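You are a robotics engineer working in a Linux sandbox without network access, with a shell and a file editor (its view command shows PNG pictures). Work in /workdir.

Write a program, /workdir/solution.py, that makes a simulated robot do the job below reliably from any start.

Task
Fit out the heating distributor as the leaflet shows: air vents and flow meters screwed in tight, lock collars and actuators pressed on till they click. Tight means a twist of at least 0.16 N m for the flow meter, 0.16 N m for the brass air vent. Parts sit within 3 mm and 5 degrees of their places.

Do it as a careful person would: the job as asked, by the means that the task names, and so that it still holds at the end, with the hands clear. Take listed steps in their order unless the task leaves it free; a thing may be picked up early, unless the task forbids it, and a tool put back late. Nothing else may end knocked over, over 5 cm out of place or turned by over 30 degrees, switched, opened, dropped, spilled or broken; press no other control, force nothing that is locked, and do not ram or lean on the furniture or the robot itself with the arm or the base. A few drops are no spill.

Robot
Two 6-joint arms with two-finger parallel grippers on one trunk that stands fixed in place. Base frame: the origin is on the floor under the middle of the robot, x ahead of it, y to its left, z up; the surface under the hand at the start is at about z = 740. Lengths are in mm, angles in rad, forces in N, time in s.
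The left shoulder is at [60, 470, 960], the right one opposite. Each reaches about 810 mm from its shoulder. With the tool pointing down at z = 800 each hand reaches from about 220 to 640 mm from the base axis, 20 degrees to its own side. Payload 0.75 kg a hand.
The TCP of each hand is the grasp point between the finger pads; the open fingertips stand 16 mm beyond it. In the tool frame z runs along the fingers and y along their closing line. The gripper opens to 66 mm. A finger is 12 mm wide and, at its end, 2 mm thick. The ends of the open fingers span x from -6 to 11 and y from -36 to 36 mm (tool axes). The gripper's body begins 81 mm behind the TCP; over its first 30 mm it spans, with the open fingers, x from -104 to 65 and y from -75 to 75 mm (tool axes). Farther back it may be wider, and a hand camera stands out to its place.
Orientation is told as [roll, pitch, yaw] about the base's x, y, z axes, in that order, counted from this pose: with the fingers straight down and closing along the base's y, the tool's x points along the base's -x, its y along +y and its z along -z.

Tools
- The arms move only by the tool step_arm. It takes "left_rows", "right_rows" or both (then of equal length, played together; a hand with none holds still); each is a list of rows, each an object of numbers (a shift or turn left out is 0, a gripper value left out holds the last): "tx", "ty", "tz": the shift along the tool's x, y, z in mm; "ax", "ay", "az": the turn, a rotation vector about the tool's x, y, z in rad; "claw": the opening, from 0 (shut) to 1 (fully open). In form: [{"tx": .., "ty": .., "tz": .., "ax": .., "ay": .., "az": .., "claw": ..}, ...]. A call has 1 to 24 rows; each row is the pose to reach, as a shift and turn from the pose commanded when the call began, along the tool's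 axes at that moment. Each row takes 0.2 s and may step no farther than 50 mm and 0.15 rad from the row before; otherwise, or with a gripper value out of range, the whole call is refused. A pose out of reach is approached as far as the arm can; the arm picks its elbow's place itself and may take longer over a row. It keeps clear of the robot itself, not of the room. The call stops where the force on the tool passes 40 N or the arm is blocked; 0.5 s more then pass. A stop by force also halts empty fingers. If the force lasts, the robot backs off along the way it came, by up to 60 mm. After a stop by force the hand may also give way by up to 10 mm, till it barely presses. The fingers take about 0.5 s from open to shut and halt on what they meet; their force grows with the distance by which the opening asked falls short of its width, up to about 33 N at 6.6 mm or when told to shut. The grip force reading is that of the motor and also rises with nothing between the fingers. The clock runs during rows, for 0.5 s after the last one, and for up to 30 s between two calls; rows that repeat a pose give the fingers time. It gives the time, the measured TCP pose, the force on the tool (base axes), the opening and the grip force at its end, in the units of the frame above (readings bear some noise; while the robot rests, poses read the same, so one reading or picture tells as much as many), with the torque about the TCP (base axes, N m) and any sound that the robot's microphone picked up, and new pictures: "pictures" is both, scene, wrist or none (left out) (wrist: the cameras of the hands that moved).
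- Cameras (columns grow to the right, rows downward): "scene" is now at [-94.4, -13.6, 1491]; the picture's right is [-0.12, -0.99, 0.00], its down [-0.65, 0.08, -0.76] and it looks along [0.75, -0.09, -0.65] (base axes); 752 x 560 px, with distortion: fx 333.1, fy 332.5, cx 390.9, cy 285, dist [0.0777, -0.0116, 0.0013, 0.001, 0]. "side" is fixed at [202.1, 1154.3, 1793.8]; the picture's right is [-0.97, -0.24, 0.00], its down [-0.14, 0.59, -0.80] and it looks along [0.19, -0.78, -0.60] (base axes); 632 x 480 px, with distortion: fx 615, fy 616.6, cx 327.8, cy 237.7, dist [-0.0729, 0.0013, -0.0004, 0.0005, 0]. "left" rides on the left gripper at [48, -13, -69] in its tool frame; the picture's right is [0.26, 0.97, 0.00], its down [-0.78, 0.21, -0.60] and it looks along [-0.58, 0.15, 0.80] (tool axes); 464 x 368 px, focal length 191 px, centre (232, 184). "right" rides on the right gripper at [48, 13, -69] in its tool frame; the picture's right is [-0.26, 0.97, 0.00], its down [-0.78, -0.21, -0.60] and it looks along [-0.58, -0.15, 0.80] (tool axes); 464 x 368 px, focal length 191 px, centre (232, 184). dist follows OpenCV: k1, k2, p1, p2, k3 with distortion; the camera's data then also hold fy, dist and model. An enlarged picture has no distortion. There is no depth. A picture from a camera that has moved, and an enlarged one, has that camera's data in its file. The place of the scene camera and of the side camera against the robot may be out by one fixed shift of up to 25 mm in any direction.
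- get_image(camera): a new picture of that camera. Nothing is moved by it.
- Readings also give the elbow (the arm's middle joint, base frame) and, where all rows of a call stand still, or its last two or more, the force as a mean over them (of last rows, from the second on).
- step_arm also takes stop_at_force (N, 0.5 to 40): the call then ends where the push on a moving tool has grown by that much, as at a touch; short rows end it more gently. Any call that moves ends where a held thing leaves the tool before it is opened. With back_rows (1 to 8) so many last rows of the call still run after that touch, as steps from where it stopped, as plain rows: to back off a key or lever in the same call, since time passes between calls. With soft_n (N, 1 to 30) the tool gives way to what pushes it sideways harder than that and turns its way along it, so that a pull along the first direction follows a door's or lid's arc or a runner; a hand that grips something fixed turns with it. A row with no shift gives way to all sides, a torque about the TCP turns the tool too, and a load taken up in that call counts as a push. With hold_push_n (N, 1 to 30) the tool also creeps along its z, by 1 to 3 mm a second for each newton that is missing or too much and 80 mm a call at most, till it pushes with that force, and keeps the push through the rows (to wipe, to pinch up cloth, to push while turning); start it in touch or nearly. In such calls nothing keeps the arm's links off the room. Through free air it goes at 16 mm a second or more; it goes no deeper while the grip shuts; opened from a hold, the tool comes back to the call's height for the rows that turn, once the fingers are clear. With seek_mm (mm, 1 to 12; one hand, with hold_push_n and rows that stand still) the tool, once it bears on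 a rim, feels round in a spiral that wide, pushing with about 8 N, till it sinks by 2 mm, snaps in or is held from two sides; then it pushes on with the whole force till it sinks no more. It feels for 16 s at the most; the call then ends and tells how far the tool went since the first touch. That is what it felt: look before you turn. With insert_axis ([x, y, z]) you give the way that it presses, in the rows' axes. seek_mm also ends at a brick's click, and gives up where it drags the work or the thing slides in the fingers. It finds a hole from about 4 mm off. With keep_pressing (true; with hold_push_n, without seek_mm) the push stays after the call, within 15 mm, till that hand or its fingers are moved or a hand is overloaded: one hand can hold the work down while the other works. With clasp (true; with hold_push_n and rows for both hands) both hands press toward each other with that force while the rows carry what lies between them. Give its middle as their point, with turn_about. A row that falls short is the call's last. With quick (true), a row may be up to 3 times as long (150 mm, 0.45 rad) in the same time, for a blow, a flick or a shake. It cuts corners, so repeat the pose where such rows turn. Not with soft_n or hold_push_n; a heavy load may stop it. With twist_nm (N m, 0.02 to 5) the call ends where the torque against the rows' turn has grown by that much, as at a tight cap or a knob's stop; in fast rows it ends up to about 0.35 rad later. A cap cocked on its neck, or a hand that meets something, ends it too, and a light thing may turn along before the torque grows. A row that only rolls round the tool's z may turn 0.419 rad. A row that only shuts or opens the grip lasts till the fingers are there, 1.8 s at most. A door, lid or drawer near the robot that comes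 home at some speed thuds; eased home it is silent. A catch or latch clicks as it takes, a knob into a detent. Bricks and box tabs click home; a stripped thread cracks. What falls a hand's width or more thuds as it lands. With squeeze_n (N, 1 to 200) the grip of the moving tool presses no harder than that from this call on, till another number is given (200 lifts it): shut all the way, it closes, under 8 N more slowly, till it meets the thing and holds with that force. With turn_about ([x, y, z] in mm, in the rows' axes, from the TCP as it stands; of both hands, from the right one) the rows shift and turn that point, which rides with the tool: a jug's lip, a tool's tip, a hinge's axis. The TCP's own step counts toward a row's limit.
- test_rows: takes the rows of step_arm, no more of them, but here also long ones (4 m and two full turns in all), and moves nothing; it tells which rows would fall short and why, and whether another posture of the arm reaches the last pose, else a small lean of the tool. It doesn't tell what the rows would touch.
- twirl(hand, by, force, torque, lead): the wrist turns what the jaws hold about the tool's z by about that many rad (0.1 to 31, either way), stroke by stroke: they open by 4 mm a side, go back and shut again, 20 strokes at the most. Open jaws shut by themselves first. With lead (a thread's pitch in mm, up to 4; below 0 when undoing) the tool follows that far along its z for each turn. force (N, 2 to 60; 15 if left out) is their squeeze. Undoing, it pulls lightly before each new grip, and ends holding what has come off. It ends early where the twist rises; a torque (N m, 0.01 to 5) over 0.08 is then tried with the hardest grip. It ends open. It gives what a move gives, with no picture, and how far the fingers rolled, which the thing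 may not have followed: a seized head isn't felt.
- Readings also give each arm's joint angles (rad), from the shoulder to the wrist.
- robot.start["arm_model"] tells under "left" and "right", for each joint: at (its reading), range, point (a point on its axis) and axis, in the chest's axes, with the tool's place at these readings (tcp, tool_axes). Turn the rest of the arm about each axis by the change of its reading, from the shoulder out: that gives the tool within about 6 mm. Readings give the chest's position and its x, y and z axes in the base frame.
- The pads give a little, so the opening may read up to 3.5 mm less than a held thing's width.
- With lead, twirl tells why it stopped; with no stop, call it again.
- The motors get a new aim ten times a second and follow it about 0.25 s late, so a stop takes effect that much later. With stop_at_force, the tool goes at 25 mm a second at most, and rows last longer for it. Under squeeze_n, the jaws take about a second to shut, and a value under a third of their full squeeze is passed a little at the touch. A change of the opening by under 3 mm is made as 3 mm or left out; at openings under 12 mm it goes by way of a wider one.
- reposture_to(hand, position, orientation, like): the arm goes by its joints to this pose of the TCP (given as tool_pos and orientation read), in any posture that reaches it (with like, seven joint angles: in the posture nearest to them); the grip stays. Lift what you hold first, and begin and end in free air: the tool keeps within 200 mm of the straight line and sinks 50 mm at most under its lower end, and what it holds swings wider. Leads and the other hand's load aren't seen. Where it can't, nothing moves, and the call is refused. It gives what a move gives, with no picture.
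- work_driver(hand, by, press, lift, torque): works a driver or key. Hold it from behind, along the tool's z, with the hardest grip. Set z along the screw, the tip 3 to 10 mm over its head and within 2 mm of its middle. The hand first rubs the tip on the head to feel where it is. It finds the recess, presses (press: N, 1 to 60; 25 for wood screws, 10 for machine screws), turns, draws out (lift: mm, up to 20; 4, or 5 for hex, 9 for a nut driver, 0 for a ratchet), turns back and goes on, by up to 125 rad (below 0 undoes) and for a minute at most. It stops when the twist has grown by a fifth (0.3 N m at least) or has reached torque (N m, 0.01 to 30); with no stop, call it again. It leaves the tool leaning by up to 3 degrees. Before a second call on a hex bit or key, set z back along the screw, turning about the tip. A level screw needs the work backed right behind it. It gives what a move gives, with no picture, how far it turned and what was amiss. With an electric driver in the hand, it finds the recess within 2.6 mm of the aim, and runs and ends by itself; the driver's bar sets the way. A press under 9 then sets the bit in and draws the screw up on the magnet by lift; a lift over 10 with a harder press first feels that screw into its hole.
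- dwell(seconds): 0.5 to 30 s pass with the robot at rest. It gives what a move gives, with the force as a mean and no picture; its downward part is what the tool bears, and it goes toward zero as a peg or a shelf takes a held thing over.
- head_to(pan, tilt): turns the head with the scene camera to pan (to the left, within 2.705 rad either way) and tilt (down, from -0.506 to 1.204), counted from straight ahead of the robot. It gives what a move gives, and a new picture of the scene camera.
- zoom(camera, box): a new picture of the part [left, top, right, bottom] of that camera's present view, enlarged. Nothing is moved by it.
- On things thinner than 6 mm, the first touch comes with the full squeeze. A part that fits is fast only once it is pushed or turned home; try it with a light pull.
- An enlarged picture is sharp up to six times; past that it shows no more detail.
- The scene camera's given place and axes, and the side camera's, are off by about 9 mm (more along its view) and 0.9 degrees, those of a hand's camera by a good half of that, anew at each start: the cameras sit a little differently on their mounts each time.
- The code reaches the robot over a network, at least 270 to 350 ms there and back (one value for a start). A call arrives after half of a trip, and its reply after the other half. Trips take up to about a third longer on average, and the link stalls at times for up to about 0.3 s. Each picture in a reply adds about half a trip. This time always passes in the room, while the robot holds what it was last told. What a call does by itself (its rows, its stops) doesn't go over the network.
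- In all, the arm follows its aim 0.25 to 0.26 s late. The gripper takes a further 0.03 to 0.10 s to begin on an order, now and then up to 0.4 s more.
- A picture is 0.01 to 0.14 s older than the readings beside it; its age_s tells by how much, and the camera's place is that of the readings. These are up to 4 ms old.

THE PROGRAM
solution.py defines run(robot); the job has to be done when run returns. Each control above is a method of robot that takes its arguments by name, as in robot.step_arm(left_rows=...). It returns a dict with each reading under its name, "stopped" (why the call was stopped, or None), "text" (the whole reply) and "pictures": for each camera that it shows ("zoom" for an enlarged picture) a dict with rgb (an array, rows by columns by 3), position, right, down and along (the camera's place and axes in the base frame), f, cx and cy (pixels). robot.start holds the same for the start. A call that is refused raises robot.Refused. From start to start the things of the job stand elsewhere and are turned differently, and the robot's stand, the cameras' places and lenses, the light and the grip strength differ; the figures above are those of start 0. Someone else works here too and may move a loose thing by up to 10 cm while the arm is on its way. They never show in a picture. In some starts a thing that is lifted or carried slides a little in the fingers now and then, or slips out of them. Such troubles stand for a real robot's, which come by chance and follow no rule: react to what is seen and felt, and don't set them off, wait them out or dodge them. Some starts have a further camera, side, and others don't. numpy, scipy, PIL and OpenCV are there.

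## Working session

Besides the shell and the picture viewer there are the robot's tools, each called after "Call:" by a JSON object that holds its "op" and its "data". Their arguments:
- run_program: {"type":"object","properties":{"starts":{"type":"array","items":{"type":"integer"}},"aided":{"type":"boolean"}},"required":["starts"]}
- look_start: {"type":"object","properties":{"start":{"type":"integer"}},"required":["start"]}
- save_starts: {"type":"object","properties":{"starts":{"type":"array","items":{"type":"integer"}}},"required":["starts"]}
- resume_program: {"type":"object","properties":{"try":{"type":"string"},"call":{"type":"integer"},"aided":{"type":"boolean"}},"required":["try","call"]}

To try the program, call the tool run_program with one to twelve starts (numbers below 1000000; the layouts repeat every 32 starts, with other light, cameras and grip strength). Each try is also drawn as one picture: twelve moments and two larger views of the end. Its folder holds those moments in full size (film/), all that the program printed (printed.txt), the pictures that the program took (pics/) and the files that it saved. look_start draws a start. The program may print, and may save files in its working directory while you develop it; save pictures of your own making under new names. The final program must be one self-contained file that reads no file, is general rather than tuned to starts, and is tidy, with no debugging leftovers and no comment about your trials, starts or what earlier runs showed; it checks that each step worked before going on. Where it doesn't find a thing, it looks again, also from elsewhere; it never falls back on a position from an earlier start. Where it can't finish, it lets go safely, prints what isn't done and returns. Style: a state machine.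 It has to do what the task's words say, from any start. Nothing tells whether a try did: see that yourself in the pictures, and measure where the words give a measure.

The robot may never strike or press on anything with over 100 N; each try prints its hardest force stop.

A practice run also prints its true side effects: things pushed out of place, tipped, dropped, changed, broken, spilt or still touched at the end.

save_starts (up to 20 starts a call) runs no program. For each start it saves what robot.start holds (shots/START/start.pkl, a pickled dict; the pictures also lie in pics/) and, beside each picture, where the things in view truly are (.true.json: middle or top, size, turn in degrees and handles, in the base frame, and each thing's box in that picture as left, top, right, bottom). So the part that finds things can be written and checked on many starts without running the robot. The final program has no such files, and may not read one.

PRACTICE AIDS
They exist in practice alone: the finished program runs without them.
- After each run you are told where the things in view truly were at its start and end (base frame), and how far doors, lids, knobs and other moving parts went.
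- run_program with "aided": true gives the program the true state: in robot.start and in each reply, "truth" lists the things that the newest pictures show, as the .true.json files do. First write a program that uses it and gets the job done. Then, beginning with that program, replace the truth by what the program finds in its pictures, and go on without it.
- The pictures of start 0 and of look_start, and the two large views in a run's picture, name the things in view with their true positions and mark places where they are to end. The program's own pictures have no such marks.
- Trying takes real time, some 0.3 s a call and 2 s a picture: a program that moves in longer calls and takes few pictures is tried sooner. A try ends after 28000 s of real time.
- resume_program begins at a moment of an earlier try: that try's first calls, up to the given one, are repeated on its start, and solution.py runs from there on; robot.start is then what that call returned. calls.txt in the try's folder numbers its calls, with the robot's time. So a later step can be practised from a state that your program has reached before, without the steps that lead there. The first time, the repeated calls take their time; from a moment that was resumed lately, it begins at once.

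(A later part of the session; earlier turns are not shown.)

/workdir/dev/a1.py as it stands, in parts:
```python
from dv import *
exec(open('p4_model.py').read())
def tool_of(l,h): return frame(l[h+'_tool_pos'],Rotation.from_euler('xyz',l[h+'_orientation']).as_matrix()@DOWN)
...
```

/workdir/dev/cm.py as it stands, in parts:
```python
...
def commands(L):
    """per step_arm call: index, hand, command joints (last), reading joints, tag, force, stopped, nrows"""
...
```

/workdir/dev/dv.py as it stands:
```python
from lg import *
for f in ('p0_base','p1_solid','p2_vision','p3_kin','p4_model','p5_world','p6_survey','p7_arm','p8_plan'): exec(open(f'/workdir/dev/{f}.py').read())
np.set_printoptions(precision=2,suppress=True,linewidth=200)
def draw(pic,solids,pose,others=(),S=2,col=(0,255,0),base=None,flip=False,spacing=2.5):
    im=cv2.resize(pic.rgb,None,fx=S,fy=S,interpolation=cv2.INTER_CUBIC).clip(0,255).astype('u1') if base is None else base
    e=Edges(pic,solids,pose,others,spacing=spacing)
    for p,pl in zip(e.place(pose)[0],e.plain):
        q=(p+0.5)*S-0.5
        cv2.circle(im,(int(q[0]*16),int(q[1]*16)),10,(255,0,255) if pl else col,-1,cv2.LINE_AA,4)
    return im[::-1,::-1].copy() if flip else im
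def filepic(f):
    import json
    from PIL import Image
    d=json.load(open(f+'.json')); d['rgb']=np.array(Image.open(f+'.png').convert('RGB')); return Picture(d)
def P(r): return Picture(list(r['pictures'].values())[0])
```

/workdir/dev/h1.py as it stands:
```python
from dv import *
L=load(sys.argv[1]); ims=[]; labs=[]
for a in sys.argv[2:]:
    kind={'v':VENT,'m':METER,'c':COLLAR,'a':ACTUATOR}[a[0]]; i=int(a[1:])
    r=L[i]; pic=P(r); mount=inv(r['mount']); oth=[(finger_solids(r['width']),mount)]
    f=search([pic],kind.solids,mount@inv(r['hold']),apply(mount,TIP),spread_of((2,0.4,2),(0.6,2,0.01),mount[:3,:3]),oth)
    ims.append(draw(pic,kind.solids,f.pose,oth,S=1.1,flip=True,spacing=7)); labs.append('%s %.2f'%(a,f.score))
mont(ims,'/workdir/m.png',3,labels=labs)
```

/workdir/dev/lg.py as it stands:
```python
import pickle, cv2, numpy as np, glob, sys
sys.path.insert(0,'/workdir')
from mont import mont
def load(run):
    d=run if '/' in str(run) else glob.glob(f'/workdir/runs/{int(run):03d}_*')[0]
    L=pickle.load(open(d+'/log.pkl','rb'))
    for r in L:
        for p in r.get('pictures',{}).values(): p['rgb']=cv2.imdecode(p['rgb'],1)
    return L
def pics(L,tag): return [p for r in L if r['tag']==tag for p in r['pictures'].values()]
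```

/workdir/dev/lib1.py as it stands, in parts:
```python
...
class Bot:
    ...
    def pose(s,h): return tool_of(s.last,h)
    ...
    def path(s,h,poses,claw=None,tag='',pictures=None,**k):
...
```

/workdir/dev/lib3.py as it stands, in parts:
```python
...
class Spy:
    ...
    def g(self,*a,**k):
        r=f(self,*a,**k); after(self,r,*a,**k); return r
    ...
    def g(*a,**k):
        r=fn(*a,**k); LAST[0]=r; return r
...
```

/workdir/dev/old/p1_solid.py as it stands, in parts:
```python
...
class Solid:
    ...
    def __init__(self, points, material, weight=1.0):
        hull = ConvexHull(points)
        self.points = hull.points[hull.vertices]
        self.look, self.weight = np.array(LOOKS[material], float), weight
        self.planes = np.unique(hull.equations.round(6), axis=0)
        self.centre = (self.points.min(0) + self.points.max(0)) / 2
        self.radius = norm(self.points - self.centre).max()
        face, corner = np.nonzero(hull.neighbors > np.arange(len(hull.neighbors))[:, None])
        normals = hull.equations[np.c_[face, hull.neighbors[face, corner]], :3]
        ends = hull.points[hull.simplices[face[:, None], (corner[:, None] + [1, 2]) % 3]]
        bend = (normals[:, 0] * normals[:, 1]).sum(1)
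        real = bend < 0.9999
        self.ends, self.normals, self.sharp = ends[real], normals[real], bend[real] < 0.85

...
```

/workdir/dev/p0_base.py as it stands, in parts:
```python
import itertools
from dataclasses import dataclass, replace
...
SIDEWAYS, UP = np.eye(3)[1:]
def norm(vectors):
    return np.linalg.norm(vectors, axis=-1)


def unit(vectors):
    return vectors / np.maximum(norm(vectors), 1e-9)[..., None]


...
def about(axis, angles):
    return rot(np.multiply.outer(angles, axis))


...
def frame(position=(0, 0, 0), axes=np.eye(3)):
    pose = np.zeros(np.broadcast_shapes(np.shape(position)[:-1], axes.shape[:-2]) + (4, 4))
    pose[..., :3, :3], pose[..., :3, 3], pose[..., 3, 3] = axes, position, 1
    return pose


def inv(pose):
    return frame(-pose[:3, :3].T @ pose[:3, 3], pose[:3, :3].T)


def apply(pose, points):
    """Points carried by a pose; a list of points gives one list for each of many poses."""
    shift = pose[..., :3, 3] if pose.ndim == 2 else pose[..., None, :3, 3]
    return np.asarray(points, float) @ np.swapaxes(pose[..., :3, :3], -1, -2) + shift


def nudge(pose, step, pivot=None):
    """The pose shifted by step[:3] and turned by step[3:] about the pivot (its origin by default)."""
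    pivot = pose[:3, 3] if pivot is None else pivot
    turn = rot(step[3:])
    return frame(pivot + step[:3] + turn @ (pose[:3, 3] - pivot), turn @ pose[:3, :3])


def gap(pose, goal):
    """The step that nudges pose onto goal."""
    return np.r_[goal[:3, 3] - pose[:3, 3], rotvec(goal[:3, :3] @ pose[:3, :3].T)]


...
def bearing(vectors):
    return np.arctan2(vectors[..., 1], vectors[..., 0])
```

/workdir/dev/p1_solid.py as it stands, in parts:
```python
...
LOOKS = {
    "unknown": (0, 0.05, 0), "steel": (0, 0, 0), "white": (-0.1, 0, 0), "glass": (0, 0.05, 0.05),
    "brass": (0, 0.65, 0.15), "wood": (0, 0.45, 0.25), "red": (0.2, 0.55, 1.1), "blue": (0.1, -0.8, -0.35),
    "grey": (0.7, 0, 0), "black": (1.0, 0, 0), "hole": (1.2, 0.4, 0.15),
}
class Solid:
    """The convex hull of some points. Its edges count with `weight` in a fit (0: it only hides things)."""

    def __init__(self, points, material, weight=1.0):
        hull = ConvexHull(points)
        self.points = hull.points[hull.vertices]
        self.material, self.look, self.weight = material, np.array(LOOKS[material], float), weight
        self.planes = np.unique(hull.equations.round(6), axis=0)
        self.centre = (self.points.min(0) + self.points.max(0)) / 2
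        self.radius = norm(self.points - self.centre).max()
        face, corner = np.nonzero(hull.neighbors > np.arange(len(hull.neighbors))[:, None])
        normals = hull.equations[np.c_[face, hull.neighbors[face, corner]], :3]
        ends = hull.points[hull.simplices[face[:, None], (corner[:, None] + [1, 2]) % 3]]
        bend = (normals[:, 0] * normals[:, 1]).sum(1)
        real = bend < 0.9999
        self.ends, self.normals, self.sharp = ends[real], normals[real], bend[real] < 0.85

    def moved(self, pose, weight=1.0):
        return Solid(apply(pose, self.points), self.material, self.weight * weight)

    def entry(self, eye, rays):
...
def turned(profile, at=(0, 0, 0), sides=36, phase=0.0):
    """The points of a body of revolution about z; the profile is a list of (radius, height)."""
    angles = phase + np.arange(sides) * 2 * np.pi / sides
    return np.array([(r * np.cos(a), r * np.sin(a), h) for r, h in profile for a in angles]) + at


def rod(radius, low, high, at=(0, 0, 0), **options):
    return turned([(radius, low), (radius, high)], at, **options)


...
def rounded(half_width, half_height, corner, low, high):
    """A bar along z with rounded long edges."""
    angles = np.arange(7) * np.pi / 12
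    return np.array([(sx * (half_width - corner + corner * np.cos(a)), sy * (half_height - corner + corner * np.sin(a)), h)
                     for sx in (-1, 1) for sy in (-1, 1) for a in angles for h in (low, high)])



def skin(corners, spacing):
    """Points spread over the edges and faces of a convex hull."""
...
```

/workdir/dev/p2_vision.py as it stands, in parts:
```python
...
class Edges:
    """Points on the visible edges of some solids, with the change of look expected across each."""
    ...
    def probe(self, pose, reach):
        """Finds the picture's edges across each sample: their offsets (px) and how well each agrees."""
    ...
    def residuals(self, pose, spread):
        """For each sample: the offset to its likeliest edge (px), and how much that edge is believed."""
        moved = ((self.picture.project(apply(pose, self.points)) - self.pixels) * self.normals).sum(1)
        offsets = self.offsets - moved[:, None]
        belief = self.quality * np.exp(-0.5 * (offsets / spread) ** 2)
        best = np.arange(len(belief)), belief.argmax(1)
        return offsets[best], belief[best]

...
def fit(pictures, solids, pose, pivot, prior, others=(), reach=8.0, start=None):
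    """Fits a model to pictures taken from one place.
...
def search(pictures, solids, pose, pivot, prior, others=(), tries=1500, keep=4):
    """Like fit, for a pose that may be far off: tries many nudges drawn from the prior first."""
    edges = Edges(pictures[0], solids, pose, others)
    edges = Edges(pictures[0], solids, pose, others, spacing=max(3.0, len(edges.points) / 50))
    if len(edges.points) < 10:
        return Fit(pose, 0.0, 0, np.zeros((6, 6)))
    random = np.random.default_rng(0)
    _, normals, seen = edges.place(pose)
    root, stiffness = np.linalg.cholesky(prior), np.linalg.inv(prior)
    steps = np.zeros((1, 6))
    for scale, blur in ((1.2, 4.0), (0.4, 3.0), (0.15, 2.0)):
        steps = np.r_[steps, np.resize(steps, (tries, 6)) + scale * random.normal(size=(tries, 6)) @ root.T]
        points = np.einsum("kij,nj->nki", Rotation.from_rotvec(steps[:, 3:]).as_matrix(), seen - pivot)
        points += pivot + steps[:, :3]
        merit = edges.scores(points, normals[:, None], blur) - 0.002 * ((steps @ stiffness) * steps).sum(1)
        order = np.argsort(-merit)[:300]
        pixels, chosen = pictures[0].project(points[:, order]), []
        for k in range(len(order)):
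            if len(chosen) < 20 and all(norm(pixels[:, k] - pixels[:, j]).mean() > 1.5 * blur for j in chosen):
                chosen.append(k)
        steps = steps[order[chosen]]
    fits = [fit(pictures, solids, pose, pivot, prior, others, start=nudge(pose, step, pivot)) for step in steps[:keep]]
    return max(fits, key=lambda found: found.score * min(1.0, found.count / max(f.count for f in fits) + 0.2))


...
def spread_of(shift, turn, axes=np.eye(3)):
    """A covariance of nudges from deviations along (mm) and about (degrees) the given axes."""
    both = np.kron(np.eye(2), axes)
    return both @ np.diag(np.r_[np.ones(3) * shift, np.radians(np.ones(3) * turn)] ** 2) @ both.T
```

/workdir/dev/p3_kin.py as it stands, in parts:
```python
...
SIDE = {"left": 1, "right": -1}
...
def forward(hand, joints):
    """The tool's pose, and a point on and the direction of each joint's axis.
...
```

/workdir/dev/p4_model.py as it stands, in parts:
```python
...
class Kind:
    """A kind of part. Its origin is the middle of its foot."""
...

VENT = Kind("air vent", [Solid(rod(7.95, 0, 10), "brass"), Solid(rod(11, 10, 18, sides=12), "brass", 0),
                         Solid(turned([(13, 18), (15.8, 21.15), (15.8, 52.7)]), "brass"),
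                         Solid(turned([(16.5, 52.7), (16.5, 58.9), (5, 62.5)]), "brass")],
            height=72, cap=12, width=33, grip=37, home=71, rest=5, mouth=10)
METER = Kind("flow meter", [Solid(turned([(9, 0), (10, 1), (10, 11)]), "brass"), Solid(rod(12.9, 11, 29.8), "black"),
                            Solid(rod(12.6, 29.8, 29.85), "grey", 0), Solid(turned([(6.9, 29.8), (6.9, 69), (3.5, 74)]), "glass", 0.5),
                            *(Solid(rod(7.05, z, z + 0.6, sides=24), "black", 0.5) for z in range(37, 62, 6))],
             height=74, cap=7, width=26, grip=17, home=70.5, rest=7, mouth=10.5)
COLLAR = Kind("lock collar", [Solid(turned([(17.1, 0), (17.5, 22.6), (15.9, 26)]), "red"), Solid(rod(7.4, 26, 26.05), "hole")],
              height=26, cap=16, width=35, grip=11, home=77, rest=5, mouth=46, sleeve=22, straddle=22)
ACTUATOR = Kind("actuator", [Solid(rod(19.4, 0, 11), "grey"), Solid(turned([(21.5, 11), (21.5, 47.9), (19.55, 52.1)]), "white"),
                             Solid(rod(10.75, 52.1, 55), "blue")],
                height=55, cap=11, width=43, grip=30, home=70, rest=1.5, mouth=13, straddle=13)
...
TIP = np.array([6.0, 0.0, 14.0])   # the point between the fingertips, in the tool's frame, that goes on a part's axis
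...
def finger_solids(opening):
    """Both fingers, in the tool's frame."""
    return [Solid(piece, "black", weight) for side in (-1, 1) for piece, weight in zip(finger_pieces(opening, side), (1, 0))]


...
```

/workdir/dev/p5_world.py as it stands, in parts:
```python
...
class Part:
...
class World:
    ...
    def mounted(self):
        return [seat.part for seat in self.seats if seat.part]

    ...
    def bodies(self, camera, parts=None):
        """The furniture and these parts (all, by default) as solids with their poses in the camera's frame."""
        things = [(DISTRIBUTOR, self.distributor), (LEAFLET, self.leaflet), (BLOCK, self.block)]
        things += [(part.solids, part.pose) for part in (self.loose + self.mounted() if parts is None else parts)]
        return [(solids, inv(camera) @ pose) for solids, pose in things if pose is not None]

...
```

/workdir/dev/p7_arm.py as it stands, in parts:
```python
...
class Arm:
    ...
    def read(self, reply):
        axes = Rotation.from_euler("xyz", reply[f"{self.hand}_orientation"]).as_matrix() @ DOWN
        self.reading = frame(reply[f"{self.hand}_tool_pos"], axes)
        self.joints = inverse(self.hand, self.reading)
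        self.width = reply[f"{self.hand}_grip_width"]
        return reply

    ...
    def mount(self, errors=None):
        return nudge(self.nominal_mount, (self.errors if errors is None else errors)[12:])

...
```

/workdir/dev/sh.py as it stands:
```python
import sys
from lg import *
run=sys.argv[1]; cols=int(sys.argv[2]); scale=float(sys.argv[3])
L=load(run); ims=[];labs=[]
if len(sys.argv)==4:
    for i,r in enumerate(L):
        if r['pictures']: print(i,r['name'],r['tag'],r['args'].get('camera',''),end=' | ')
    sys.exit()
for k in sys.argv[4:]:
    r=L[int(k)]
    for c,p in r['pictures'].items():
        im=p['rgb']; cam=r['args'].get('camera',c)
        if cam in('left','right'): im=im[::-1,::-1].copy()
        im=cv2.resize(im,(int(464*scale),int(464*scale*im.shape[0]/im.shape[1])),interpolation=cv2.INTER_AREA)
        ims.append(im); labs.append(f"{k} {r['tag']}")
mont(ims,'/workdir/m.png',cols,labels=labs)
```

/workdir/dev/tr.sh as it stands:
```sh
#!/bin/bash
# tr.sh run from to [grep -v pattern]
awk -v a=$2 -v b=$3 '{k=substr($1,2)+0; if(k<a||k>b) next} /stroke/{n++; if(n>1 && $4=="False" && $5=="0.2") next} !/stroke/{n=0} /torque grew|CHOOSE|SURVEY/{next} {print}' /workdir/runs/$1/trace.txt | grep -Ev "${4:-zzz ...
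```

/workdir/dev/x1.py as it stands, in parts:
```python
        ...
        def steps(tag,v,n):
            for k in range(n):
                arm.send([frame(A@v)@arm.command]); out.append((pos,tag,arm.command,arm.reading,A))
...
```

```bash
cd /workdir/dev && export OMP_NUM_THREADS=1 OPENBLAS_NUM_THREADS=1; cat > r6.py <<'E'
from cm import *
L=pickle.load(open(sys.argv[1]+'/log.pkl','rb')); C=commands(L); prev={}
np.set_printoptions(precision=0,suppress=True,linewidth=220)
for i,h,c,q,tag,F,st,n,R in C:
    T=forward(h,c)[0]; g=gap(T,R)
    if h==sys.argv[2] and int(sys.argv[3])<=i<=int(sys.argv[4]) and (st or h in prev and norm((R-prev[h])[:3,3])>60 or k<1):
        print(i,tag,n,'at',R[:3,3],'lag',g[:3],g[3:]*1e3,'STOP' if st else ''); k=0 if h in prev and norm((R-prev[h])[:3,3])>60 else 1
    else: k=1
    prev[h]=R
E
python3 r6.py /workdir/runs/017_start4 left 0 800 | sed 's/  */ /g; s/\. / /g; s/\.\]/]/g' | awk 'NR>8'
```

```text
Traceback (most recent call last):
  File "/workdir/dev/r6.py", line 6, in <module>
    if h==sys.argv[2] and int(sys.argv[3])<=i<=int(sys.argv[4]) and (st or h in prev and norm((R-prev[h])[:3,3])>60 or k<1):
                                                                                                                       ^
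NameError: name 'k' is not defined
```

```bash
cd /workdir/dev && export OMP_NUM_THREADS=1 OPENBLAS_NUM_THREADS=1; sed -i 's/prev={}/prev={}; k=1/' r6.py; python3 r6.py /workdir/runs/017_start4 left 40 770 | sed 's/  */ /g; s/\. / /g; s/\.\]/]/g' | awk 'NR<=14 || NR>34'
```

```text
45 put 18 at [500 -4 885] lag [-0 2 -8] [16 11 1] 
48 put 1 at [499 -7 880] lag [ -3 4 -38] [52 43 3] 
60 survey 24 at [ 339 537 1082] lag [ 5 -1 -7] [-3 17 -0] 
61 survey 3 at [ 295 551 1082] lag [ 2 -0 -5] [-1 12 -3] 
78 pick 21 at [480 316 872] lag [-1 2 -2] [ 8 10 4] 
79 pick 2 at [479 316 871] lag [-2 2 -4] [ 6 12 6] 
90 put 18 at [500 -5 886] lag [-0 2 -8] [13 12 6] 
93 put 1 at [499 -5 880] lag [ -3 4 -39] [49 46 4] 
108 survey 24 at [ 339 539 1084] lag [ 5 1 -7] [-4 18 1] 
109 survey 3 at [ 296 551 1081] lag [ 3 0 -6] [-4 14 -1] 
226 look_around 14 at [398 393 954] lag [-2 0 -2] [-1 5 -0] 
228 look_around 11 at [418 223 959] lag [-4 2 -8] [10 13 5] 
230 look_around 10 at [558 325 960] lag [-3 1 -9] [ 5 15 4] 
232 look_around 13 at [541 136 953] lag [ -1 1 -10] [ 9 19 -2] 
422 put 7 at [498 -5 917] lag [ -1 4 -20] [18 21 5] 
423 screw 20 at [499 -8 927] lag [ 0 4 -9] [ 8 13 5] 
425 screw 3 at [499 -8 867] lag [ 1 4 -9] [11 16 7] 
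427 screw 1 at [498 -6 850] lag [ 0 5 -12] [ 8 15 10] 
500 screw 17 at [497 -6 845] lag [ -3 3 -14] [ 3 7 1742] STOP
515 screw 17 at [497 -4 845] lag [-3 -1 8] [ 5 -23 1261] STOP
518 screw 7 at [498 -3 921] lag [ 0 1 -22] [29 20 12] 
519 survey 24 at [ 362 524 1066] lag [-1 -2 -4] [-21 -4 9] 
520 survey 5 at [ 288 547 1072] lag [-2 -1 -4] [-23 -8 6] 
523 pick 21 at [427 357 879] lag [-0 -2 7] [-22 -13 14] 
524 pick 2 at [427 357 878] lag [-1 -2 6] [-18 -15 12] 
535 put 19 at [503 54 869] lag [ 0 -0 11] [-16 -9 9] 
538 put 1 at [503 50 862] lag [ 2 -1 11] [-11 -8 11] 
552 put 7 at [502 47 921] lag [-0 -1 5] [-8 -7 3] 
553 screw 22 at [498 48 924] lag [ 0 -2 11] [-15 -9 9] 
625 screw 17 at [499 49 846] lag [ 0 -2 8] [ 15 -38 1310] STOP
630 screw 17 at [498 49 846] lag [-2 -1 7] [ 11 -34 1614] STOP
633 screw 7 at [498 52 922] lag [ -1 3 -20] [19 15 17] 
634 survey 24 at [ 340 534 1065] lag [-3 0 -8] [-26 -7 17] 
635 survey 4 at [ 288 548 1072] lag [-5 0 -6] [-26 -10 16] 
717 press 24 at [538 98 970] lag [-2 4 7] [-7 5 16] 
718 press 5 at [495 -17 902] lag [ 4 -3 10] [-16 -12 16] 
719 press 2 at [495 -16 902] lag [ 4 -2 10] [-13 -14 16] 
724 press 2 at [497 -16 902] lag [ 1 -28 86] [-113 -100 -23] STOP
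728 survey 24 at [ 372 522 1079] lag [ 4 1 -6] [-21 1 2] 
729 survey 5 at [ 292 552 1075] lag [ 1 3 -4] [-27 -6 1] 
732 press 24 at [535 98 953] lag [-3 2 4] [-2 4 6] 
733 press 5 at [489 -15 908] lag [-2 1 4] [-4 1 4] 
734 press 2 at [489 -16 908] lag [-1 0 4] [-5 -0 4] 
738 press 2 at [490 -16 900] lag [-12 -17 53] [-48 -37 -19] STOP
742 survey 24 at [ 373 523 1082] lag [ 6 2 -6] [-21 -7 -5] 
743 survey 5 at [ 297 552 1077] lag [ 4 4 -5] [-24 -12 -2] 
746 press 24 at [536 100 958] lag [-1 2 5] [-8 2 -5] 
747 press 5 at [492 -13 912] lag [1 1 4] [ 1 -6 -4] 
748 press 2 at [492 -14 912] lag [ 1 -0 5] [ -4 -10 -5] 
753 press 2 at [494 -15 902] lag [ -6 -24 85] [-85 -74 -24] STOP
756 recover 6 at [495 -16 964] lag [ 0 -1 7] [-8 -9 -3] 
757 survey 24 at [ 371 523 1079] lag [ 5 1 -5] [-21 -5 -5] 
758 survey 5 at [ 295 551 1071] lag [ 4 2 -6] [-22 -7 -4] 
761 press 24 at [538 100 956] lag [-2 -0 6] [-7 4 -2] 
762 press 5 at [494 -11 913] lag [0 0 6] [ 1 -3 -3] 
763 press 2 at [495 -12 913] lag [ 0 -1 6] [-4 -6 -4] 
```

```bash
cd /workdir/dev && export OMP_NUM_THREADS=1 OPENBLAS_NUM_THREADS=1; cat > r7.py <<'E'
from cm import *
np.set_printoptions(precision=1,suppress=True,linewidth=220)
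for d in ('015_start0','017_start1','017_start3','017_start4','017_start5'):
    L=pickle.load(open('/workdir/runs/'+d+'/log.pkl','rb')); C=commands(L)
    F=np.array([c[5] for c in C if c[4] in('survey','calibrate','pick','look_around')]); S=np.array([c[5] for c in C if c[4]=='screw' and 'twist_nm' not in L[c[0]]['args']])
    print(d,len(F),np.percentile(F[:,2],[0,1,50,95,99,100]),len(S),np.percentile(S[:,2],[0,1,50,95,99,100]))
E
python3 r7.py; n=$(grep -m1 "no room" ../runs/017_start4/trace.txt | cut -d']' -f1 | tr -d '['); ./tr.sh 017_start4 $((n-16)) $((n+1)) "bearings|closed|find";  n=$(grep -m1 "no room" ../runs/017_start3/trace.txt | cut -d']' -f1 | tr -d '['); ./tr.sh 017_start3 $((n-16)) $((n+1)) "bearings|closed|find"; grep -h settled ../runs/017_start[34]/trace.txt | sed 's/.*settled//; s/  */ /g' | tr '\n' ' '
```

```text
015_start0 152 [-8.1 -7.7  2.7  4.3  5.3  6.2] 347 [-6.8 -3.9  1.7  5.3  7.8  9.2]
[825] loose act[ 554 -337] act[ 703 -348] act[ 643 -278] block True
[825] move actuator [ 702.5 -348.2 740. ] r t0.80 h40±0 m8.0 -> [602.7 53.7 811.5] 7.0
[825] PICK t=1769 cpu=149
[838] hold 0.63 w 41.6 tip [ 2.5 -0.1 33. ] tilt [ 0. -0.4] TRUE d[-1.9 -0.5 -0.3] tilt 1
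[838] PUT t=1793 cpu=150
[838] SETBACK there is no room for the actuator as it sits in the fingers
[838] RECOVER t=1793 cpu=150
[891] loose act[ 595 -216] act[ 585 -326] act[ 672 -355] block True
[891] move actuator [ 672.2 -354.8 740. ] r t0.80 h-35±0 m7.9 -> [609.2 26.3 811.5] 7.0
[891] PICK t=1847 cpu=166
[904] hold 0.64 w 41.6 tip [ 0.5 -0. 30.4] tilt [-0.6 0. ] TRUE d[-0.5 -1.4 0.6] tilt 0
[904] PUT t=1871 cpu=167
[904] SETBACK there is no room for the actuator as it sits in the fingers
[904] RECOVER t=1871 cpu=167
 [ 0.3 -1. 2.6]  [-1.3 -0. -0.5]  [0. 0.4 0.9]  [ 0.6 0.3 -1.6]  [-0. 0.5 -1.8]  [ 0.5 0.5 -0.4]  [-0.3 1.5 -2.8]  [-0.6 0.4 1.7]  [-0.5 0.4 -1.8]  [-0.5 0.2 -1.5]  [-0.2 -0.6 3.2]  [-0.3 0.6 -0.6]  [0.3 0.6 1.5]  [-0.7 0.1 1.3]  [-1.4 -0.3 -0.1]  [ 0.5 -0.3 -0.1]  [ 0.3 -1. 0.5]  [ 1.6 -0.1 -2.6]  [-0.4 -0.1 -1.4]  [-0.4 -0.6 2.2]  [-0.5 0.7 -0.3]  [-0. -0.4 -0.9]  [-0.3 -0. -2. ]  [-0.5 0.4 -2.2]  [-0.2 0.4 -1.4]  [-0.6 -0.1 -1. ]  [0.5 0.3 1.4]  [-0.3 -0.3 -1.9]  [ 0.4 -0.1 -0.3]  [-0.6 -1.3 0.6]  [-0.3 0.4 -1.7]  [-1. -1.2 -1.2]  [-0.3 0.3 -1.3]  [-0.4 -1. -2.5]  [-0.4 0.2 0.2]  [1. 0.9 1.9] Traceback (most recent call last):
  File "/workdir/dev/r7.py", line 6, in <module>
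    print(d,len(F),np.percentile(F[:,2],[0,1,50,95,99,100]),len(S),np.percentile(S[:,2],[0,1,50,95,99,100]))
                                                                                 ~^^^^^
IndexError: too many indices for array: array is 1-dimensional, but 2 were indexed
```

```bash
cd /workdir/dev && export OMP_NUM_THREADS=1 OPENBLAS_NUM_THREADS=1; cat > ev.py <<'E'
from dv import *
KINDS={k.name:k for k in (VENT,METER,COLLAR,ACTUATOR)}
def kind_of(name): return next((k for n,k in KINDS.items() if n.split()[-1] in name),None)
def world_of(s):
    w=World(s['dist']); w.leaflet,w.block=s['leaflet'],s['block']; mk=lambda p: p and Part(KINDS[p[0]],p[1],p[2])
    w.loose=[mk(p) for p in s['loose']]
    for seat,(p,d) in zip(w.seats,s['seats']): seat.part,seat.done=mk(p),d
    return w
def toworld(w):
    flip=abs(bearing(w.distributor[:3,0]))>1.5
    return w.distributor@inv(frame((550,10,740),about(UP,np.pi)) if flip else frame((550,-10,740)))
def cases(run):
    """index, record, world, true parts [(kind, foot, tilt)] for hand pictures"""
    L=load('/workdir/runs/'+run); w=None
    for i,r in enumerate(L):
        if r['pictures'] and w and 'cam' in r and r['args'].get('camera') in SIDE and r['tag'] in('pick','put','screw','press','recover'):
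            T=toworld(w)
            yield i,r,w,[(kind_of(t['name']),apply(T,[*t['centre'][:2],t['foot_top_z'][0]]),t['tilt']) for t in r['truth'] if kind_of(t['name'])]
        for s in r.get('jobs',{}).values(): w=world_of(s)
RUNS=('015_start0','017_start1','017_start3','017_start4','017_start5')
E
cat > ev1.py <<'E'
from ev import *
import os
if not os.path.exists('/tmp/vent.pkl'):
    H=[];Fd=[]
    for run in RUNS:
        n=0
        for i,r,w,tp in cases(run):
            snap=dict(dist=w.distributor,leaflet=w.leaflet,block=w.block,loose=[(p.kind.name,p.pose,p.sunk) for p in w.loose],seats=[(s.part and (s.part.kind.name,s.part.pose,s.part.sunk),s.done) for s in w.seats])
            tpp=[(k.name,f,t) for k,f,t in tp]
            if r['name']=='zoom' and r['hold'] is not None:
                p=(r['cam']@inv(r['mount'])@inv(r['hold']))[:3,3]; k,f,t=min(tp,key=lambda x:norm(x[1]-p))
                H.append((run,i,r,snap,k.name,f,t))
            elif r['hold'] is None and r['name']=='get_image':
                tool=r['cam']@inv(r['mount']); k,f,t=min(tp,key=lambda x:norm((x[1]-apply(tool,TIP))[:2]))
                if t<3 and norm((f-apply(tool,TIP))[:2])<45: Fd.append((run,i,r,snap,k.name,f,t))
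    pickle.dump((H,Fd),open('/tmp/vent.pkl','wb'))
H,Fd=pickle.load(open('/tmp/vent.pkl','rb'))
def others_for(w,cam,f): return w.bodies(cam,[p for p in w.loose+w.mounted() if norm(p.foot-f)>20])
if __name__=='__main__':
    print(len(H),len(Fd))
    acc={}
    for run,i,r,snap,kn,f,t in H:
        if kn!='air vent': continue
        pic=P(r); mount=inv(r['mount']); w=world_of(snap); oth=[(finger_solids(r['width']),mount)]+others_for(w,r['cam'],f)
        g=search([pic],VENT.solids,mount@inv(r['hold']),apply(mount,TIP),spread_of((2,0.4,2),(0.6,2,0.01),mount[:3,:3]),oth)
        e=Edges(pic,VENT.solids,g.pose,oth); e.probe(g.pose,3); off,b=e.residuals(g.pose,0.8); off2,b2=e.residuals(g.pose,2.5)
        for p,tg,pl,bb,ww,o2,bb2 in zip(e.points,e.tangents,e.plain,b,e.weight,off2,b2):
            key=('side' if abs(tg[2])>0.3 else 'ring', int(p[2]//10*10) if abs(tg[2])>0.3 else round(p[2],1), round(float(norm(p[:2]))),bool(pl)); acc.setdefault(key,[]).append((bb,ww,bb2))
    for k in sorted(acc):
        a=np.array(acc[k])
        if len(a)>60: print(k,len(a),a.mean(0))
E
python3 ev1.py | sed 's/np.float64//'
```

```text
210 159
('ring', (0.0), 8, False) 632 [0.55 1.   0.63]
('ring', (0.0), 8, True) 310 [0.57 0.5  0.64]
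('ring', (18.0), 13, True) 595 [0.24 0.5  0.36]
('ring', (21.2), 16, False) 755 [0.44 1.   0.5 ]
('ring', (21.2), 16, True) 1590 [0.31 0.5  0.35]
('ring', (52.7), 16, False) 308 [0.12 1.   0.18]
('ring', (52.7), 16, True) 4149 [0.09 0.5  0.15]
('ring', (58.9), 16, False) 1548 [0.24 1.   0.28]
('ring', (58.9), 16, True) 2378 [0.61 0.5  0.69]
('ring', (62.5), 5, False) 224 [0.03 1.   0.05]
('side', 0, 8, False) 180 [0.2  1.   0.33]
('side', 0, 8, True) 68 [0.07 0.5  0.22]
('side', 20, 16, False) 790 [0.43 1.   0.49]
('side', 20, 16, True) 169 [0.36 0.5  0.41]
('side', 30, 16, False) 954 [0.38 1.   0.48]
('side', 30, 16, True) 110 [0.26 0.5  0.32]
('side', 40, 16, False) 1033 [0.31 1.   0.37]
('side', 50, 16, False) 774 [0.22 1.   0.3 ]
```

```bash
cd /workdir/dev && export OMP_NUM_THREADS=1 OPENBLAS_NUM_THREADS=1; python3 - <<'E'
s=open('p1_solid.py').read()
s=s.replace('''    """The convex hull of some points. Its edges count with `weight` in a fit (0: it only hides things)."""

    def __init__(self, points, material, weight=1.0):''','''    """The convex hull of some points. Its edges count with `weight` in a fit (0: it only hides things).

    `seams` are the heights of level edges that do not show.
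    """

    def __init__(self, points, material, weight=1.0, seams=()):''')
s=s.replace("real = bend < 0.9999","real = (bend < 0.9999) & ~(np.isin(ends[:, 0, 2], seams) & (ends[:, 0, 2] == ends[:, 1, 2]))")
s=s.replace("self.material, self.look, self.weight = material, np.array(LOOKS[material], float), weight","self.look, self.weight = np.array(LOOKS[material], float), weight")
s=s.replace('''    def moved(self, pose, weight=1.0):
        return Solid(apply(pose, self.points), self.material, self.weight * weight)
''','''    def moved(self, pose):
        other, normals = copy.copy(self), self.planes[:, :3] @ pose[:3, :3].T
        other.points, other.centre, other.ends = (apply(pose, points) for points in (self.points, self.centre, self.ends))
        other.planes, other.normals = np.c_[normals, self.planes[:, 3] - normals @ pose[:3, 3]], self.normals @ pose[:3, :3].T
        return other
''')
s=s.replace("for h in (low, high)])\n\n\n\ndef skin","for h in (low, high)])\n\n\ndef skin")
open('p1_solid.py','w').write(s)
s=open('p0_base.py').read(); s=s.replace("import itertools","import copy\nimport itertools"); open('p0_base.py','w').write(s)
s=open('p4_model.py').read()
a=s.index('VENT = Kind('); b=s.index('METER = Kind(')
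s=s[:a]+'''VENT = Kind("air vent", [Solid(turned([(7, 0), (7.95, 1.2), (7.95, 11.3)]), "brass"), Solid(rod(11, 11.3, 19.3, sides=12), "brass", 0),
                         Solid(turned([(13, 19.3), (15.8, 22.45), (15.8, 54)]), "brass", seams=[54]),
                         Solid(turned([(16.5, 54), (16.5, 60.2), (5, 63.8)]), "brass", seams=[54, 63.8])],
            height=72, cap=12, width=33, grip=38, home=71, rest=5, mouth=10)
'''+s[b:]
open('p4_model.py','w').write(s)
s=open('p2_vision.py').read()
s=s.replace("    fits = [fit(pictures, solids, pose, pivot, prior, others, start=nudge(pose, step, pivot)) for step in steps[:keep]]\n",
"    starts = [pose] + [nudge(pose, step, pivot) for step in steps[:keep]]\n    fits = [fit(pictures, solids, pose, pivot, prior, others, start=start) for start in starts]\n")
open('p2_vision.py','w').write(s)
E
cat > ev2.py <<'E'
from ev1 import *
acc={}
for run,i,r,snap,kn,f,t in H:
    kind=KINDS[kn]; pic=P(r); mount=inv(r['mount']); w=world_of(snap); oth=[(finger_solids(r['width']),mount)]+others_for(w,r['cam'],f)
    g=search([pic],kind.solids,mount@inv(r['hold']),apply(mount,TIP),spread_of((2,0.4,2),(0.6,2,0.01),mount[:3,:3]),oth,tries=400,keep=1)
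    W=r['cam']@g.pose; d=f-apply(W,UP*kind.height/2)*(1,1,0)-W[:3,3]*UP; hd=unit((W[:3,3]-r['cam'][:3,3])*(1,1,0))
    near=abs(f[0]-w.distributor[0,3])<60 and abs(f[1])<140 and r['tag']=='put'
    acc.setdefault((kn,run[-6:],r['args']['camera'][0]),[]).append((g.score,d@hd,d@np.cross(UP,hd),d[2],near))
for k in sorted(acc):
    a=np.array(acc[k]); n=a[a[:,4]>0]
    print(k,len(a),'score',np.percentile(a[:,0],[0,50]),*(('bias',n[:,1:4].mean(0).round(1),'sd',n[:,1:4].std(0).round(1)) if len(n) else ()))
E
python3 ev2.py
```

```text
('actuator', 'start0', 'l') 4 score [0.53 0.57] bias [-0.3 -0.2  1. ] sd [0.2 0.1 0.2]
('actuator', 'start0', 'r') 13 score [0.41 0.52] bias [ 0.8 -0.1  0.7] sd [0.3 0.4 0.8]
('actuator', 'start3', 'r') 11 score [0.58 0.62]
('actuator', 'start4', 'r') 11 score [0.55 0.62]
('air vent', 'start0', 'l') 8 score [0.37 0.42] bias [ 0.8  0.3 -0.6] sd [0.5 0.3 0.5]
('air vent', 'start0', 'r') 4 score [0.34 0.4 ] bias [ 0.7 -0.3  0.2] sd [0.2 0.2 0.7]
('air vent', 'start1', 'l') 8 score [0.38 0.42] bias [ 0.6  0.  -0.4] sd [0.3 0.4 0.4]
('air vent', 'start1', 'r') 32 score [0.31 0.34] bias [ 0.1  0.3 -0.1] sd [0.3 0.2 0.6]
('air vent', 'start3', 'l') 8 score [0.4  0.43] bias [ 0.5  0.3 -0.1] sd [0.4 0.6 0.6]
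('air vent', 'start3', 'r') 4 score [0.38 0.4 ]
('air vent', 'start4', 'l') 8 score [0.45 0.47] bias [ 0.4 -0.1 -0.4] sd [0.3 0.3 0.3]
('air vent', 'start4', 'r') 4 score [0.37 0.4 ] bias [ 0.2 -0.  -1.8] sd [0.4 0.  2.4]
('air vent', 'start5', 'r') 11 score [0.16 0.21]
('flow meter', 'start0', 'l') 12 score [0.45 0.51] bias [ 0.4  0.1 -0.2] sd [0.2 0.4 0.7]
('flow meter', 'start3', 'l') 12 score [0.48 0.5 ] bias [0.3 0.2 0.1] sd [0.3 0.3 0.5]
('flow meter', 'start4', 'l') 12 score [0.5  0.53] bias [-0.2  0.   0.4] sd [0.3 0.2 0.8]
('lock collar', 'start0', 'r') 24 score [0.45 0.57] bias [ 1.9 -0.1 -0.1] sd [0.4 0.3 0.7]
('lock collar', 'start3', 'r') 12 score [0.38 0.52] bias [ 1.5 -0.2 -0.2] sd [0.4 0.2 0.3]
('lock collar', 'start4', 'r') 12 score [0.37 0.5 ] bias [ 1.5  0.  -0.6] sd [0.4 0.3 1.6]
```

```bash
cd /workdir/dev && export OMP_NUM_THREADS=1 OPENBLAS_NUM_THREADS=1; cat > ev3.py <<'E'
from ev1 import *
for sr,sz,z0 in ((1,1,0),(1.015,1,0),(1.015,1.015,-0.3),(1.015,1.0,0.4)):
  S=[Solid(turned([(17.1*sr,z0),(17.5*sr,22.6*sz+z0*(sz>1)),(15.9*sr,26*sz+z0*(sz>1))]),'red'),Solid(rod(7.4*sr,26*sz+z0*(sz>1),26.05*sz+z0*(sz>1)),'hole')]; a=[]
  for run,i,r,snap,kn,f,t in H:
    if kn!='lock collar' or r['tag']!='put': continue
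    kind=KINDS[kn]; pic=P(r); mount=inv(r['mount']); w=world_of(snap); oth=[(finger_solids(r['width']),mount)]+others_for(w,r['cam'],f)
    g=search([pic],S,mount@inv(r['hold']),apply(mount,TIP),spread_of((2,0.4,2),(0.6,2,0.01),mount[:3,:3]),oth,tries=300,keep=1)
    W=r['cam']@g.pose; d=f-apply(W,UP*kind.height/2)*(1,1,0)-W[:3,3]*UP; hd=unit((W[:3,3]-r['cam'][:3,3])*(1,1,0))
    a.append((g.score,d@hd,d@np.cross(UP,hd),d[2],np.degrees(W[:2,2]@hd[:2]),t))
  print(sr,sz,z0,np.median(a,0))
E
python3 ev3.py; python3 h1.py /workdir/runs/017_start5 v47 v51 v76; cp ../m.png ../m1.png; python3 sh.py /workdir/runs/017_start5 3 1.1 36 39; python3 -c "
import cv2,numpy as np
a,b=cv2.imread('/workdir/m1.png'),cv2.imread('/workdir/m.png'); b=np.pad(b,((0,0),(0,max(0,a.shape[1]-b.shape[1])),(0,0)))[:,:a.shape[1]]; cv2.imwrite('/workdir/m.png',np.r_[a,b])"
```

```text
1 1 0 [ 0.53  1.66 -0.11 -0.22  0.04  1.  ]
1.015 1 0 [ 0.48  1.   -0.11  0.25  0.27  1.  ]
1.015 1.015 -0.3 [ 0.53  0.49 -0.1   0.36  0.04  1.  ]
1.015 1.0 0.4 [ 0.43  1.65 -0.15 -0.05  0.52  1.  ]
```

View /workdir/m.png

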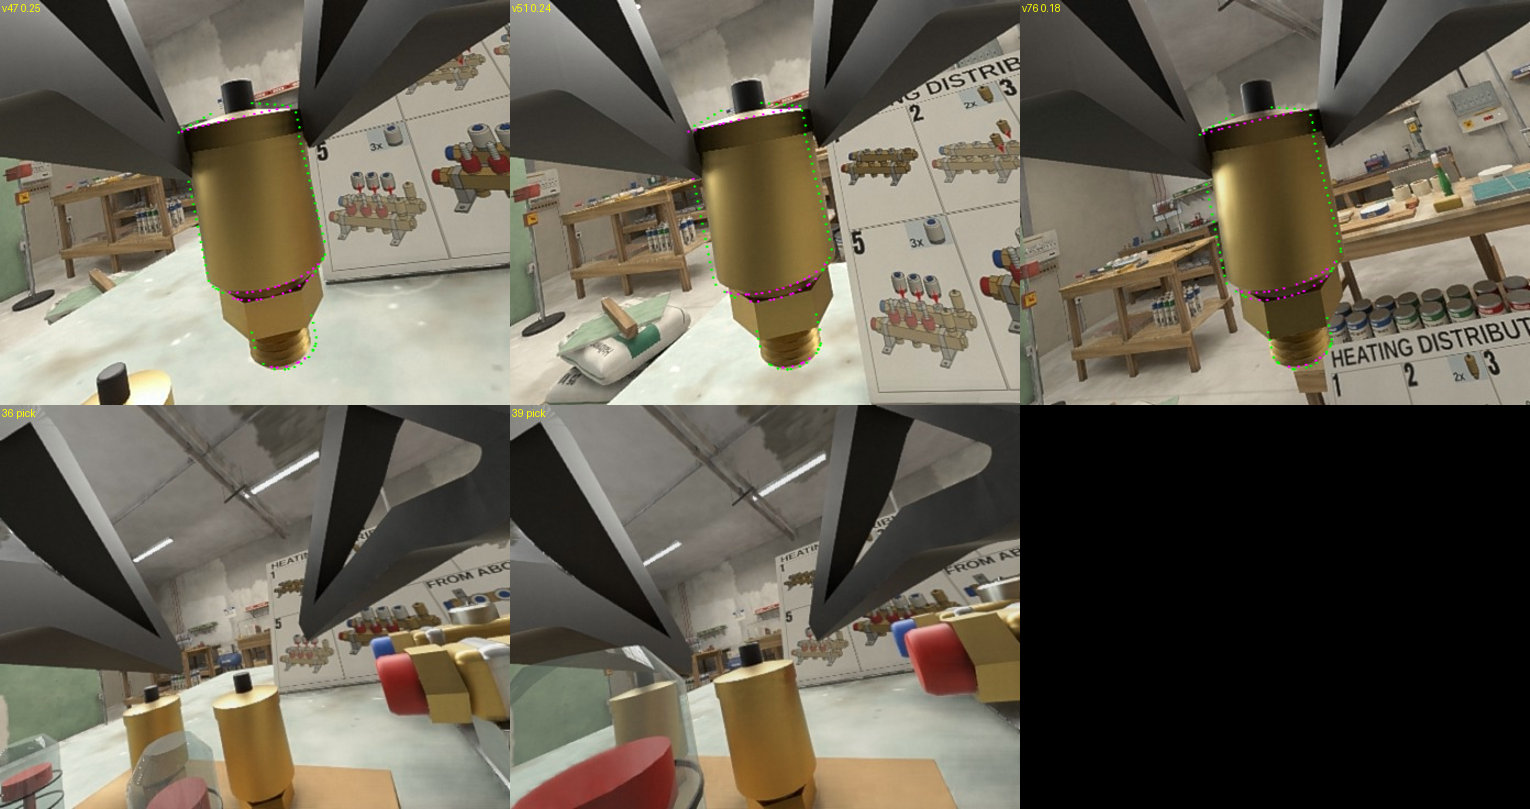

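```bash
cd /workdir/dev && export OMP_NUM_THREADS=1 OPENBLAS_NUM_THREADS=1; python3 - <<'E'
s=open('p4_model.py').read()
s=s.replace('[Solid(turned([(17.1, 0), (17.5, 22.6), (15.9, 26)]), "red"), Solid(rod(7.4, 26, 26.05), "hole")]','[Solid(turned([(17.35, -0.3), (17.75, 22.6), (16.15, 26.1)]), "red"), Solid(rod(7.5, 26.1, 26.15), "hole")]')
open('p4_model.py','w').write(s)
E
python3 cm.py /workdir/runs/017_start1 92 103 | sed 's/  */ /g'; python3 cm.py /workdir/runs/017_start1 128 136 | sed 's/  */ /g'
```

```text
92 l 10 dc [-250.8 240. -441. -522.4 77.8 1067. ] dq [-247.9 204.1 -463. -530.7 89.2 1080. ] lag [ 1.8 7.7 3.1 -1.5 3. -0.3] dp [ -27.2 -226.9 35.3] F [ 2. -2. 4.]
95 l 1 dc [ -1.6 8. 21.2 9.7 -33.4 -13.6] dq [ -1.4 9.8 15.8 10.2 -29.2 -11.9] lag [ 2.1 9.6 -2.3 -1.1 7.2 1.4] dp [ 0.7 0.6 -9.3] F [ 2. -2. 2.]
96 l 1 dc [ -0.5 -44.1 5.3 -9.2 -3.7 10.4] dq [-0.6 -0.9 4.9 -6.3 -3.7 8. ] lag [ 2. 52.8 -2.7 1.8 7.2 -1. ] dp [-1.2 -0.4 -0.9] F [12. -9. -2.]
99 l 1 dc [ -0.2 46.6 9.1 7.2 -14.3 -11. ] dq [ -2. 3.8 2.5 10.3 -7.3 -16. ] lag [ 0.2 10.1 -9.3 4.9 14.2 -6. ] dp [ 0.3 0. -2.7] F [0. 1. 2.]
100 l 1 dc [ 4.6 0.6 5.2 -12. -5.2 16.2] dq [ 2.4 2.1 4.2 -21.9 -8.2 26.6] lag [ -2. 11.6 -10.2 -4.9 11.3 4.4] dp [-0.6 -1. -1.8] F [ 2. -3. 3.]
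101 l 1 dc [ -0.5 -43.3 2.2 15.3 0.5 -18.5] dq [ -0.4 0. 3.3 29.5 -3.4 -32.7] lag [-1.9 54.9 -9.1 9.3 7.3 -9.8] dp [ 2. 2.9 -1.3] F [10. -8. -3.]
102 l 1 dc [ -0.2 -1.3 -0.1 -17.4 8.9 20.4] dq [ 0.7 -1. 8.3 -22.3 6.8 27.3] lag [-1.1 55.3 -0.6 4.4 5.2 -2.9] dp [-4.1 0.4 -3. ] F [ 4. -4. -6.]
103 l 5 dc [ -0.8 66.9 10. 9.8 -40.4 -13.9] dq [ -0.5 17.6 4.9 0.2 -34.1 -4.6] lag [-0.7 6. -5.8 -5.2 11.5 6.4] dp [ 2.5 -1.8 -9.2] F [ 2. -3. 6.]
129 r 1 dc [ 0. 5.3 34.5 12.8 -31.7 -14. ] dq [ -0.1 8.5 27.8 13.1 -25.5 -11. ] lag [ 4. 9.9 6. -5.4 -0.5 -1.7] dp [ -1.3 0.6 -12.8] F [4. 3. 3.]
132 r 1 dc [ 0.5 -45.9 24.9 3.4 -24.2 -9.3] dq [ -0.5 0.8 13.7 0.4 -15.6 -4.4] lag [ 3. 56.7 -5.1 -8.4 8.1 3.2] dp [ 0.5 -0.7 -4.7] F [11. 6. -3.]
133 r 1 dc [ 4. -4.6 9.2 2.3 -6.8 -3.3] dq [ 0.5 -1.2 2.8 5.8 -4.6 -3.8] lag [ -0.5 60.1 -11.6 -4.9 10.4 2.6] dp [0. 1.1 0.5] F [21. 8. -2.]
134 r 1 dc [ 0.3 -3.5 7.3 -7.8 -3.6 -0.6] dq [-0.2 0.1 7.7 -8.3 -4.7 -2.8] lag [ -1. 63.7 -11.2 -5.4 9.3 0.4] dp [-0.1 -1.8 -3.4] F [21. 8. -3.]
135 r 1 dc [ 0.4 -3.6 1.9 10. -0.3 9.4] dq [ 0.2 -10.5 18.1 4.5 -7.6 7.8] lag [ -1.3 56.8 5. -10.9 2.1 -1.1] dp [-1.5 -0.1 1. ] F [ 4. 2. -5.]
136 r 4 dc [ 0.4 62.3 4.4 4.7 -13.8 -25. ] dq [ -0.7 8.4 8.1 9.4 -15.7 -21.9] lag [-2.4 2.9 8.7 -6.2 0.2 2. ] dp [ 0.6 0.6 -6.6] F [-6. -3. 2.]
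```

```bash
cd /workdir/dev && export OMP_NUM_THREADS=1 OPENBLAS_NUM_THREADS=1; cat > ev4.py <<'E'
from ev1 import *
rng=np.random.default_rng(0); acc={}
for run,i,r,snap,kn,f,t in Fd:
    kind=KINDS[kn]; pic=P(r); cam=r['cam']; mount=inv(r['mount']); w=world_of(snap); oth=[(finger_solids(r['width']),mount)]+others_for(w,cam,f)
    part=Part(kind,frame(f),sunk=not kind.straddle); res=[]
    for off in (rng.normal(size=3)*(4,4,0.5), about(UP,rng.uniform(0,6.3))@(55,0,0)):
        pose=inv(cam)@frame(f+off)
        g=search([pic],part.solids,pose,apply(pose,UP*kind.grip),spread_of((7,7,1.5),0.3,cam[:3,:3].T),oth,tries=600)
        res+=[g.score,norm(((cam@g.pose)[:3,3]-f)[:2]),g.count]
    acc.setdefault((kn,r['tag']),[]).append(res)
    if r['tag']=='pick' and (res[1]>5 or res[0]<0.27): print(run,i,kn,np.array(res))
for k in sorted(acc):
    a=np.array(acc[k]); bad=a[(a[:,4]>8)&(a[:,5]>15)]
    print(k,len(a),'score',np.percentile(a[:,0],[0,10,50]),'err',np.percentile(a[:,1],[50,90,100]).round(1),'false',np.percentile(bad[:,3],[50,90,100]))
E
python3 ev4.py
```

```text
('actuator', 'pick') 12 score [0.48 0.49 0.53] err [1.5 2.  2.2] false [0.07 0.15 0.2 ]
('actuator', 'press') 6 score [0.52 0.52 0.53] err [0.6 0.9 0.9] false [0.15 0.2  0.22]
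('air vent', 'pick') 32 score [0.31 0.36 0.44] err [1.5 3.  3.6] false [0.15 0.21 0.58]
('air vent', 'screw') 12 score [0.16 0.29 0.37] err [ 0.6  1.4 25. ] false [0.13 0.16 0.21]
('flow meter', 'pick') 18 score [0.29 0.33 0.37] err [1.6 3.3 4.1] false [0.16 0.37 0.42]
('flow meter', 'press') 34 score [0.1  0.14 0.19] err [ 1.2  2.4 22.6] false [0.16 0.27 0.47]
('flow meter', 'screw') 27 score [0.25 0.3  0.39] err [0.5 1.2 1.5] false [0.11 0.22 0.39]
('lock collar', 'pick') 18 score [0.6  0.64 0.7 ] err [1.  2.4 3.1] false [0.05 0.12 0.61]
```

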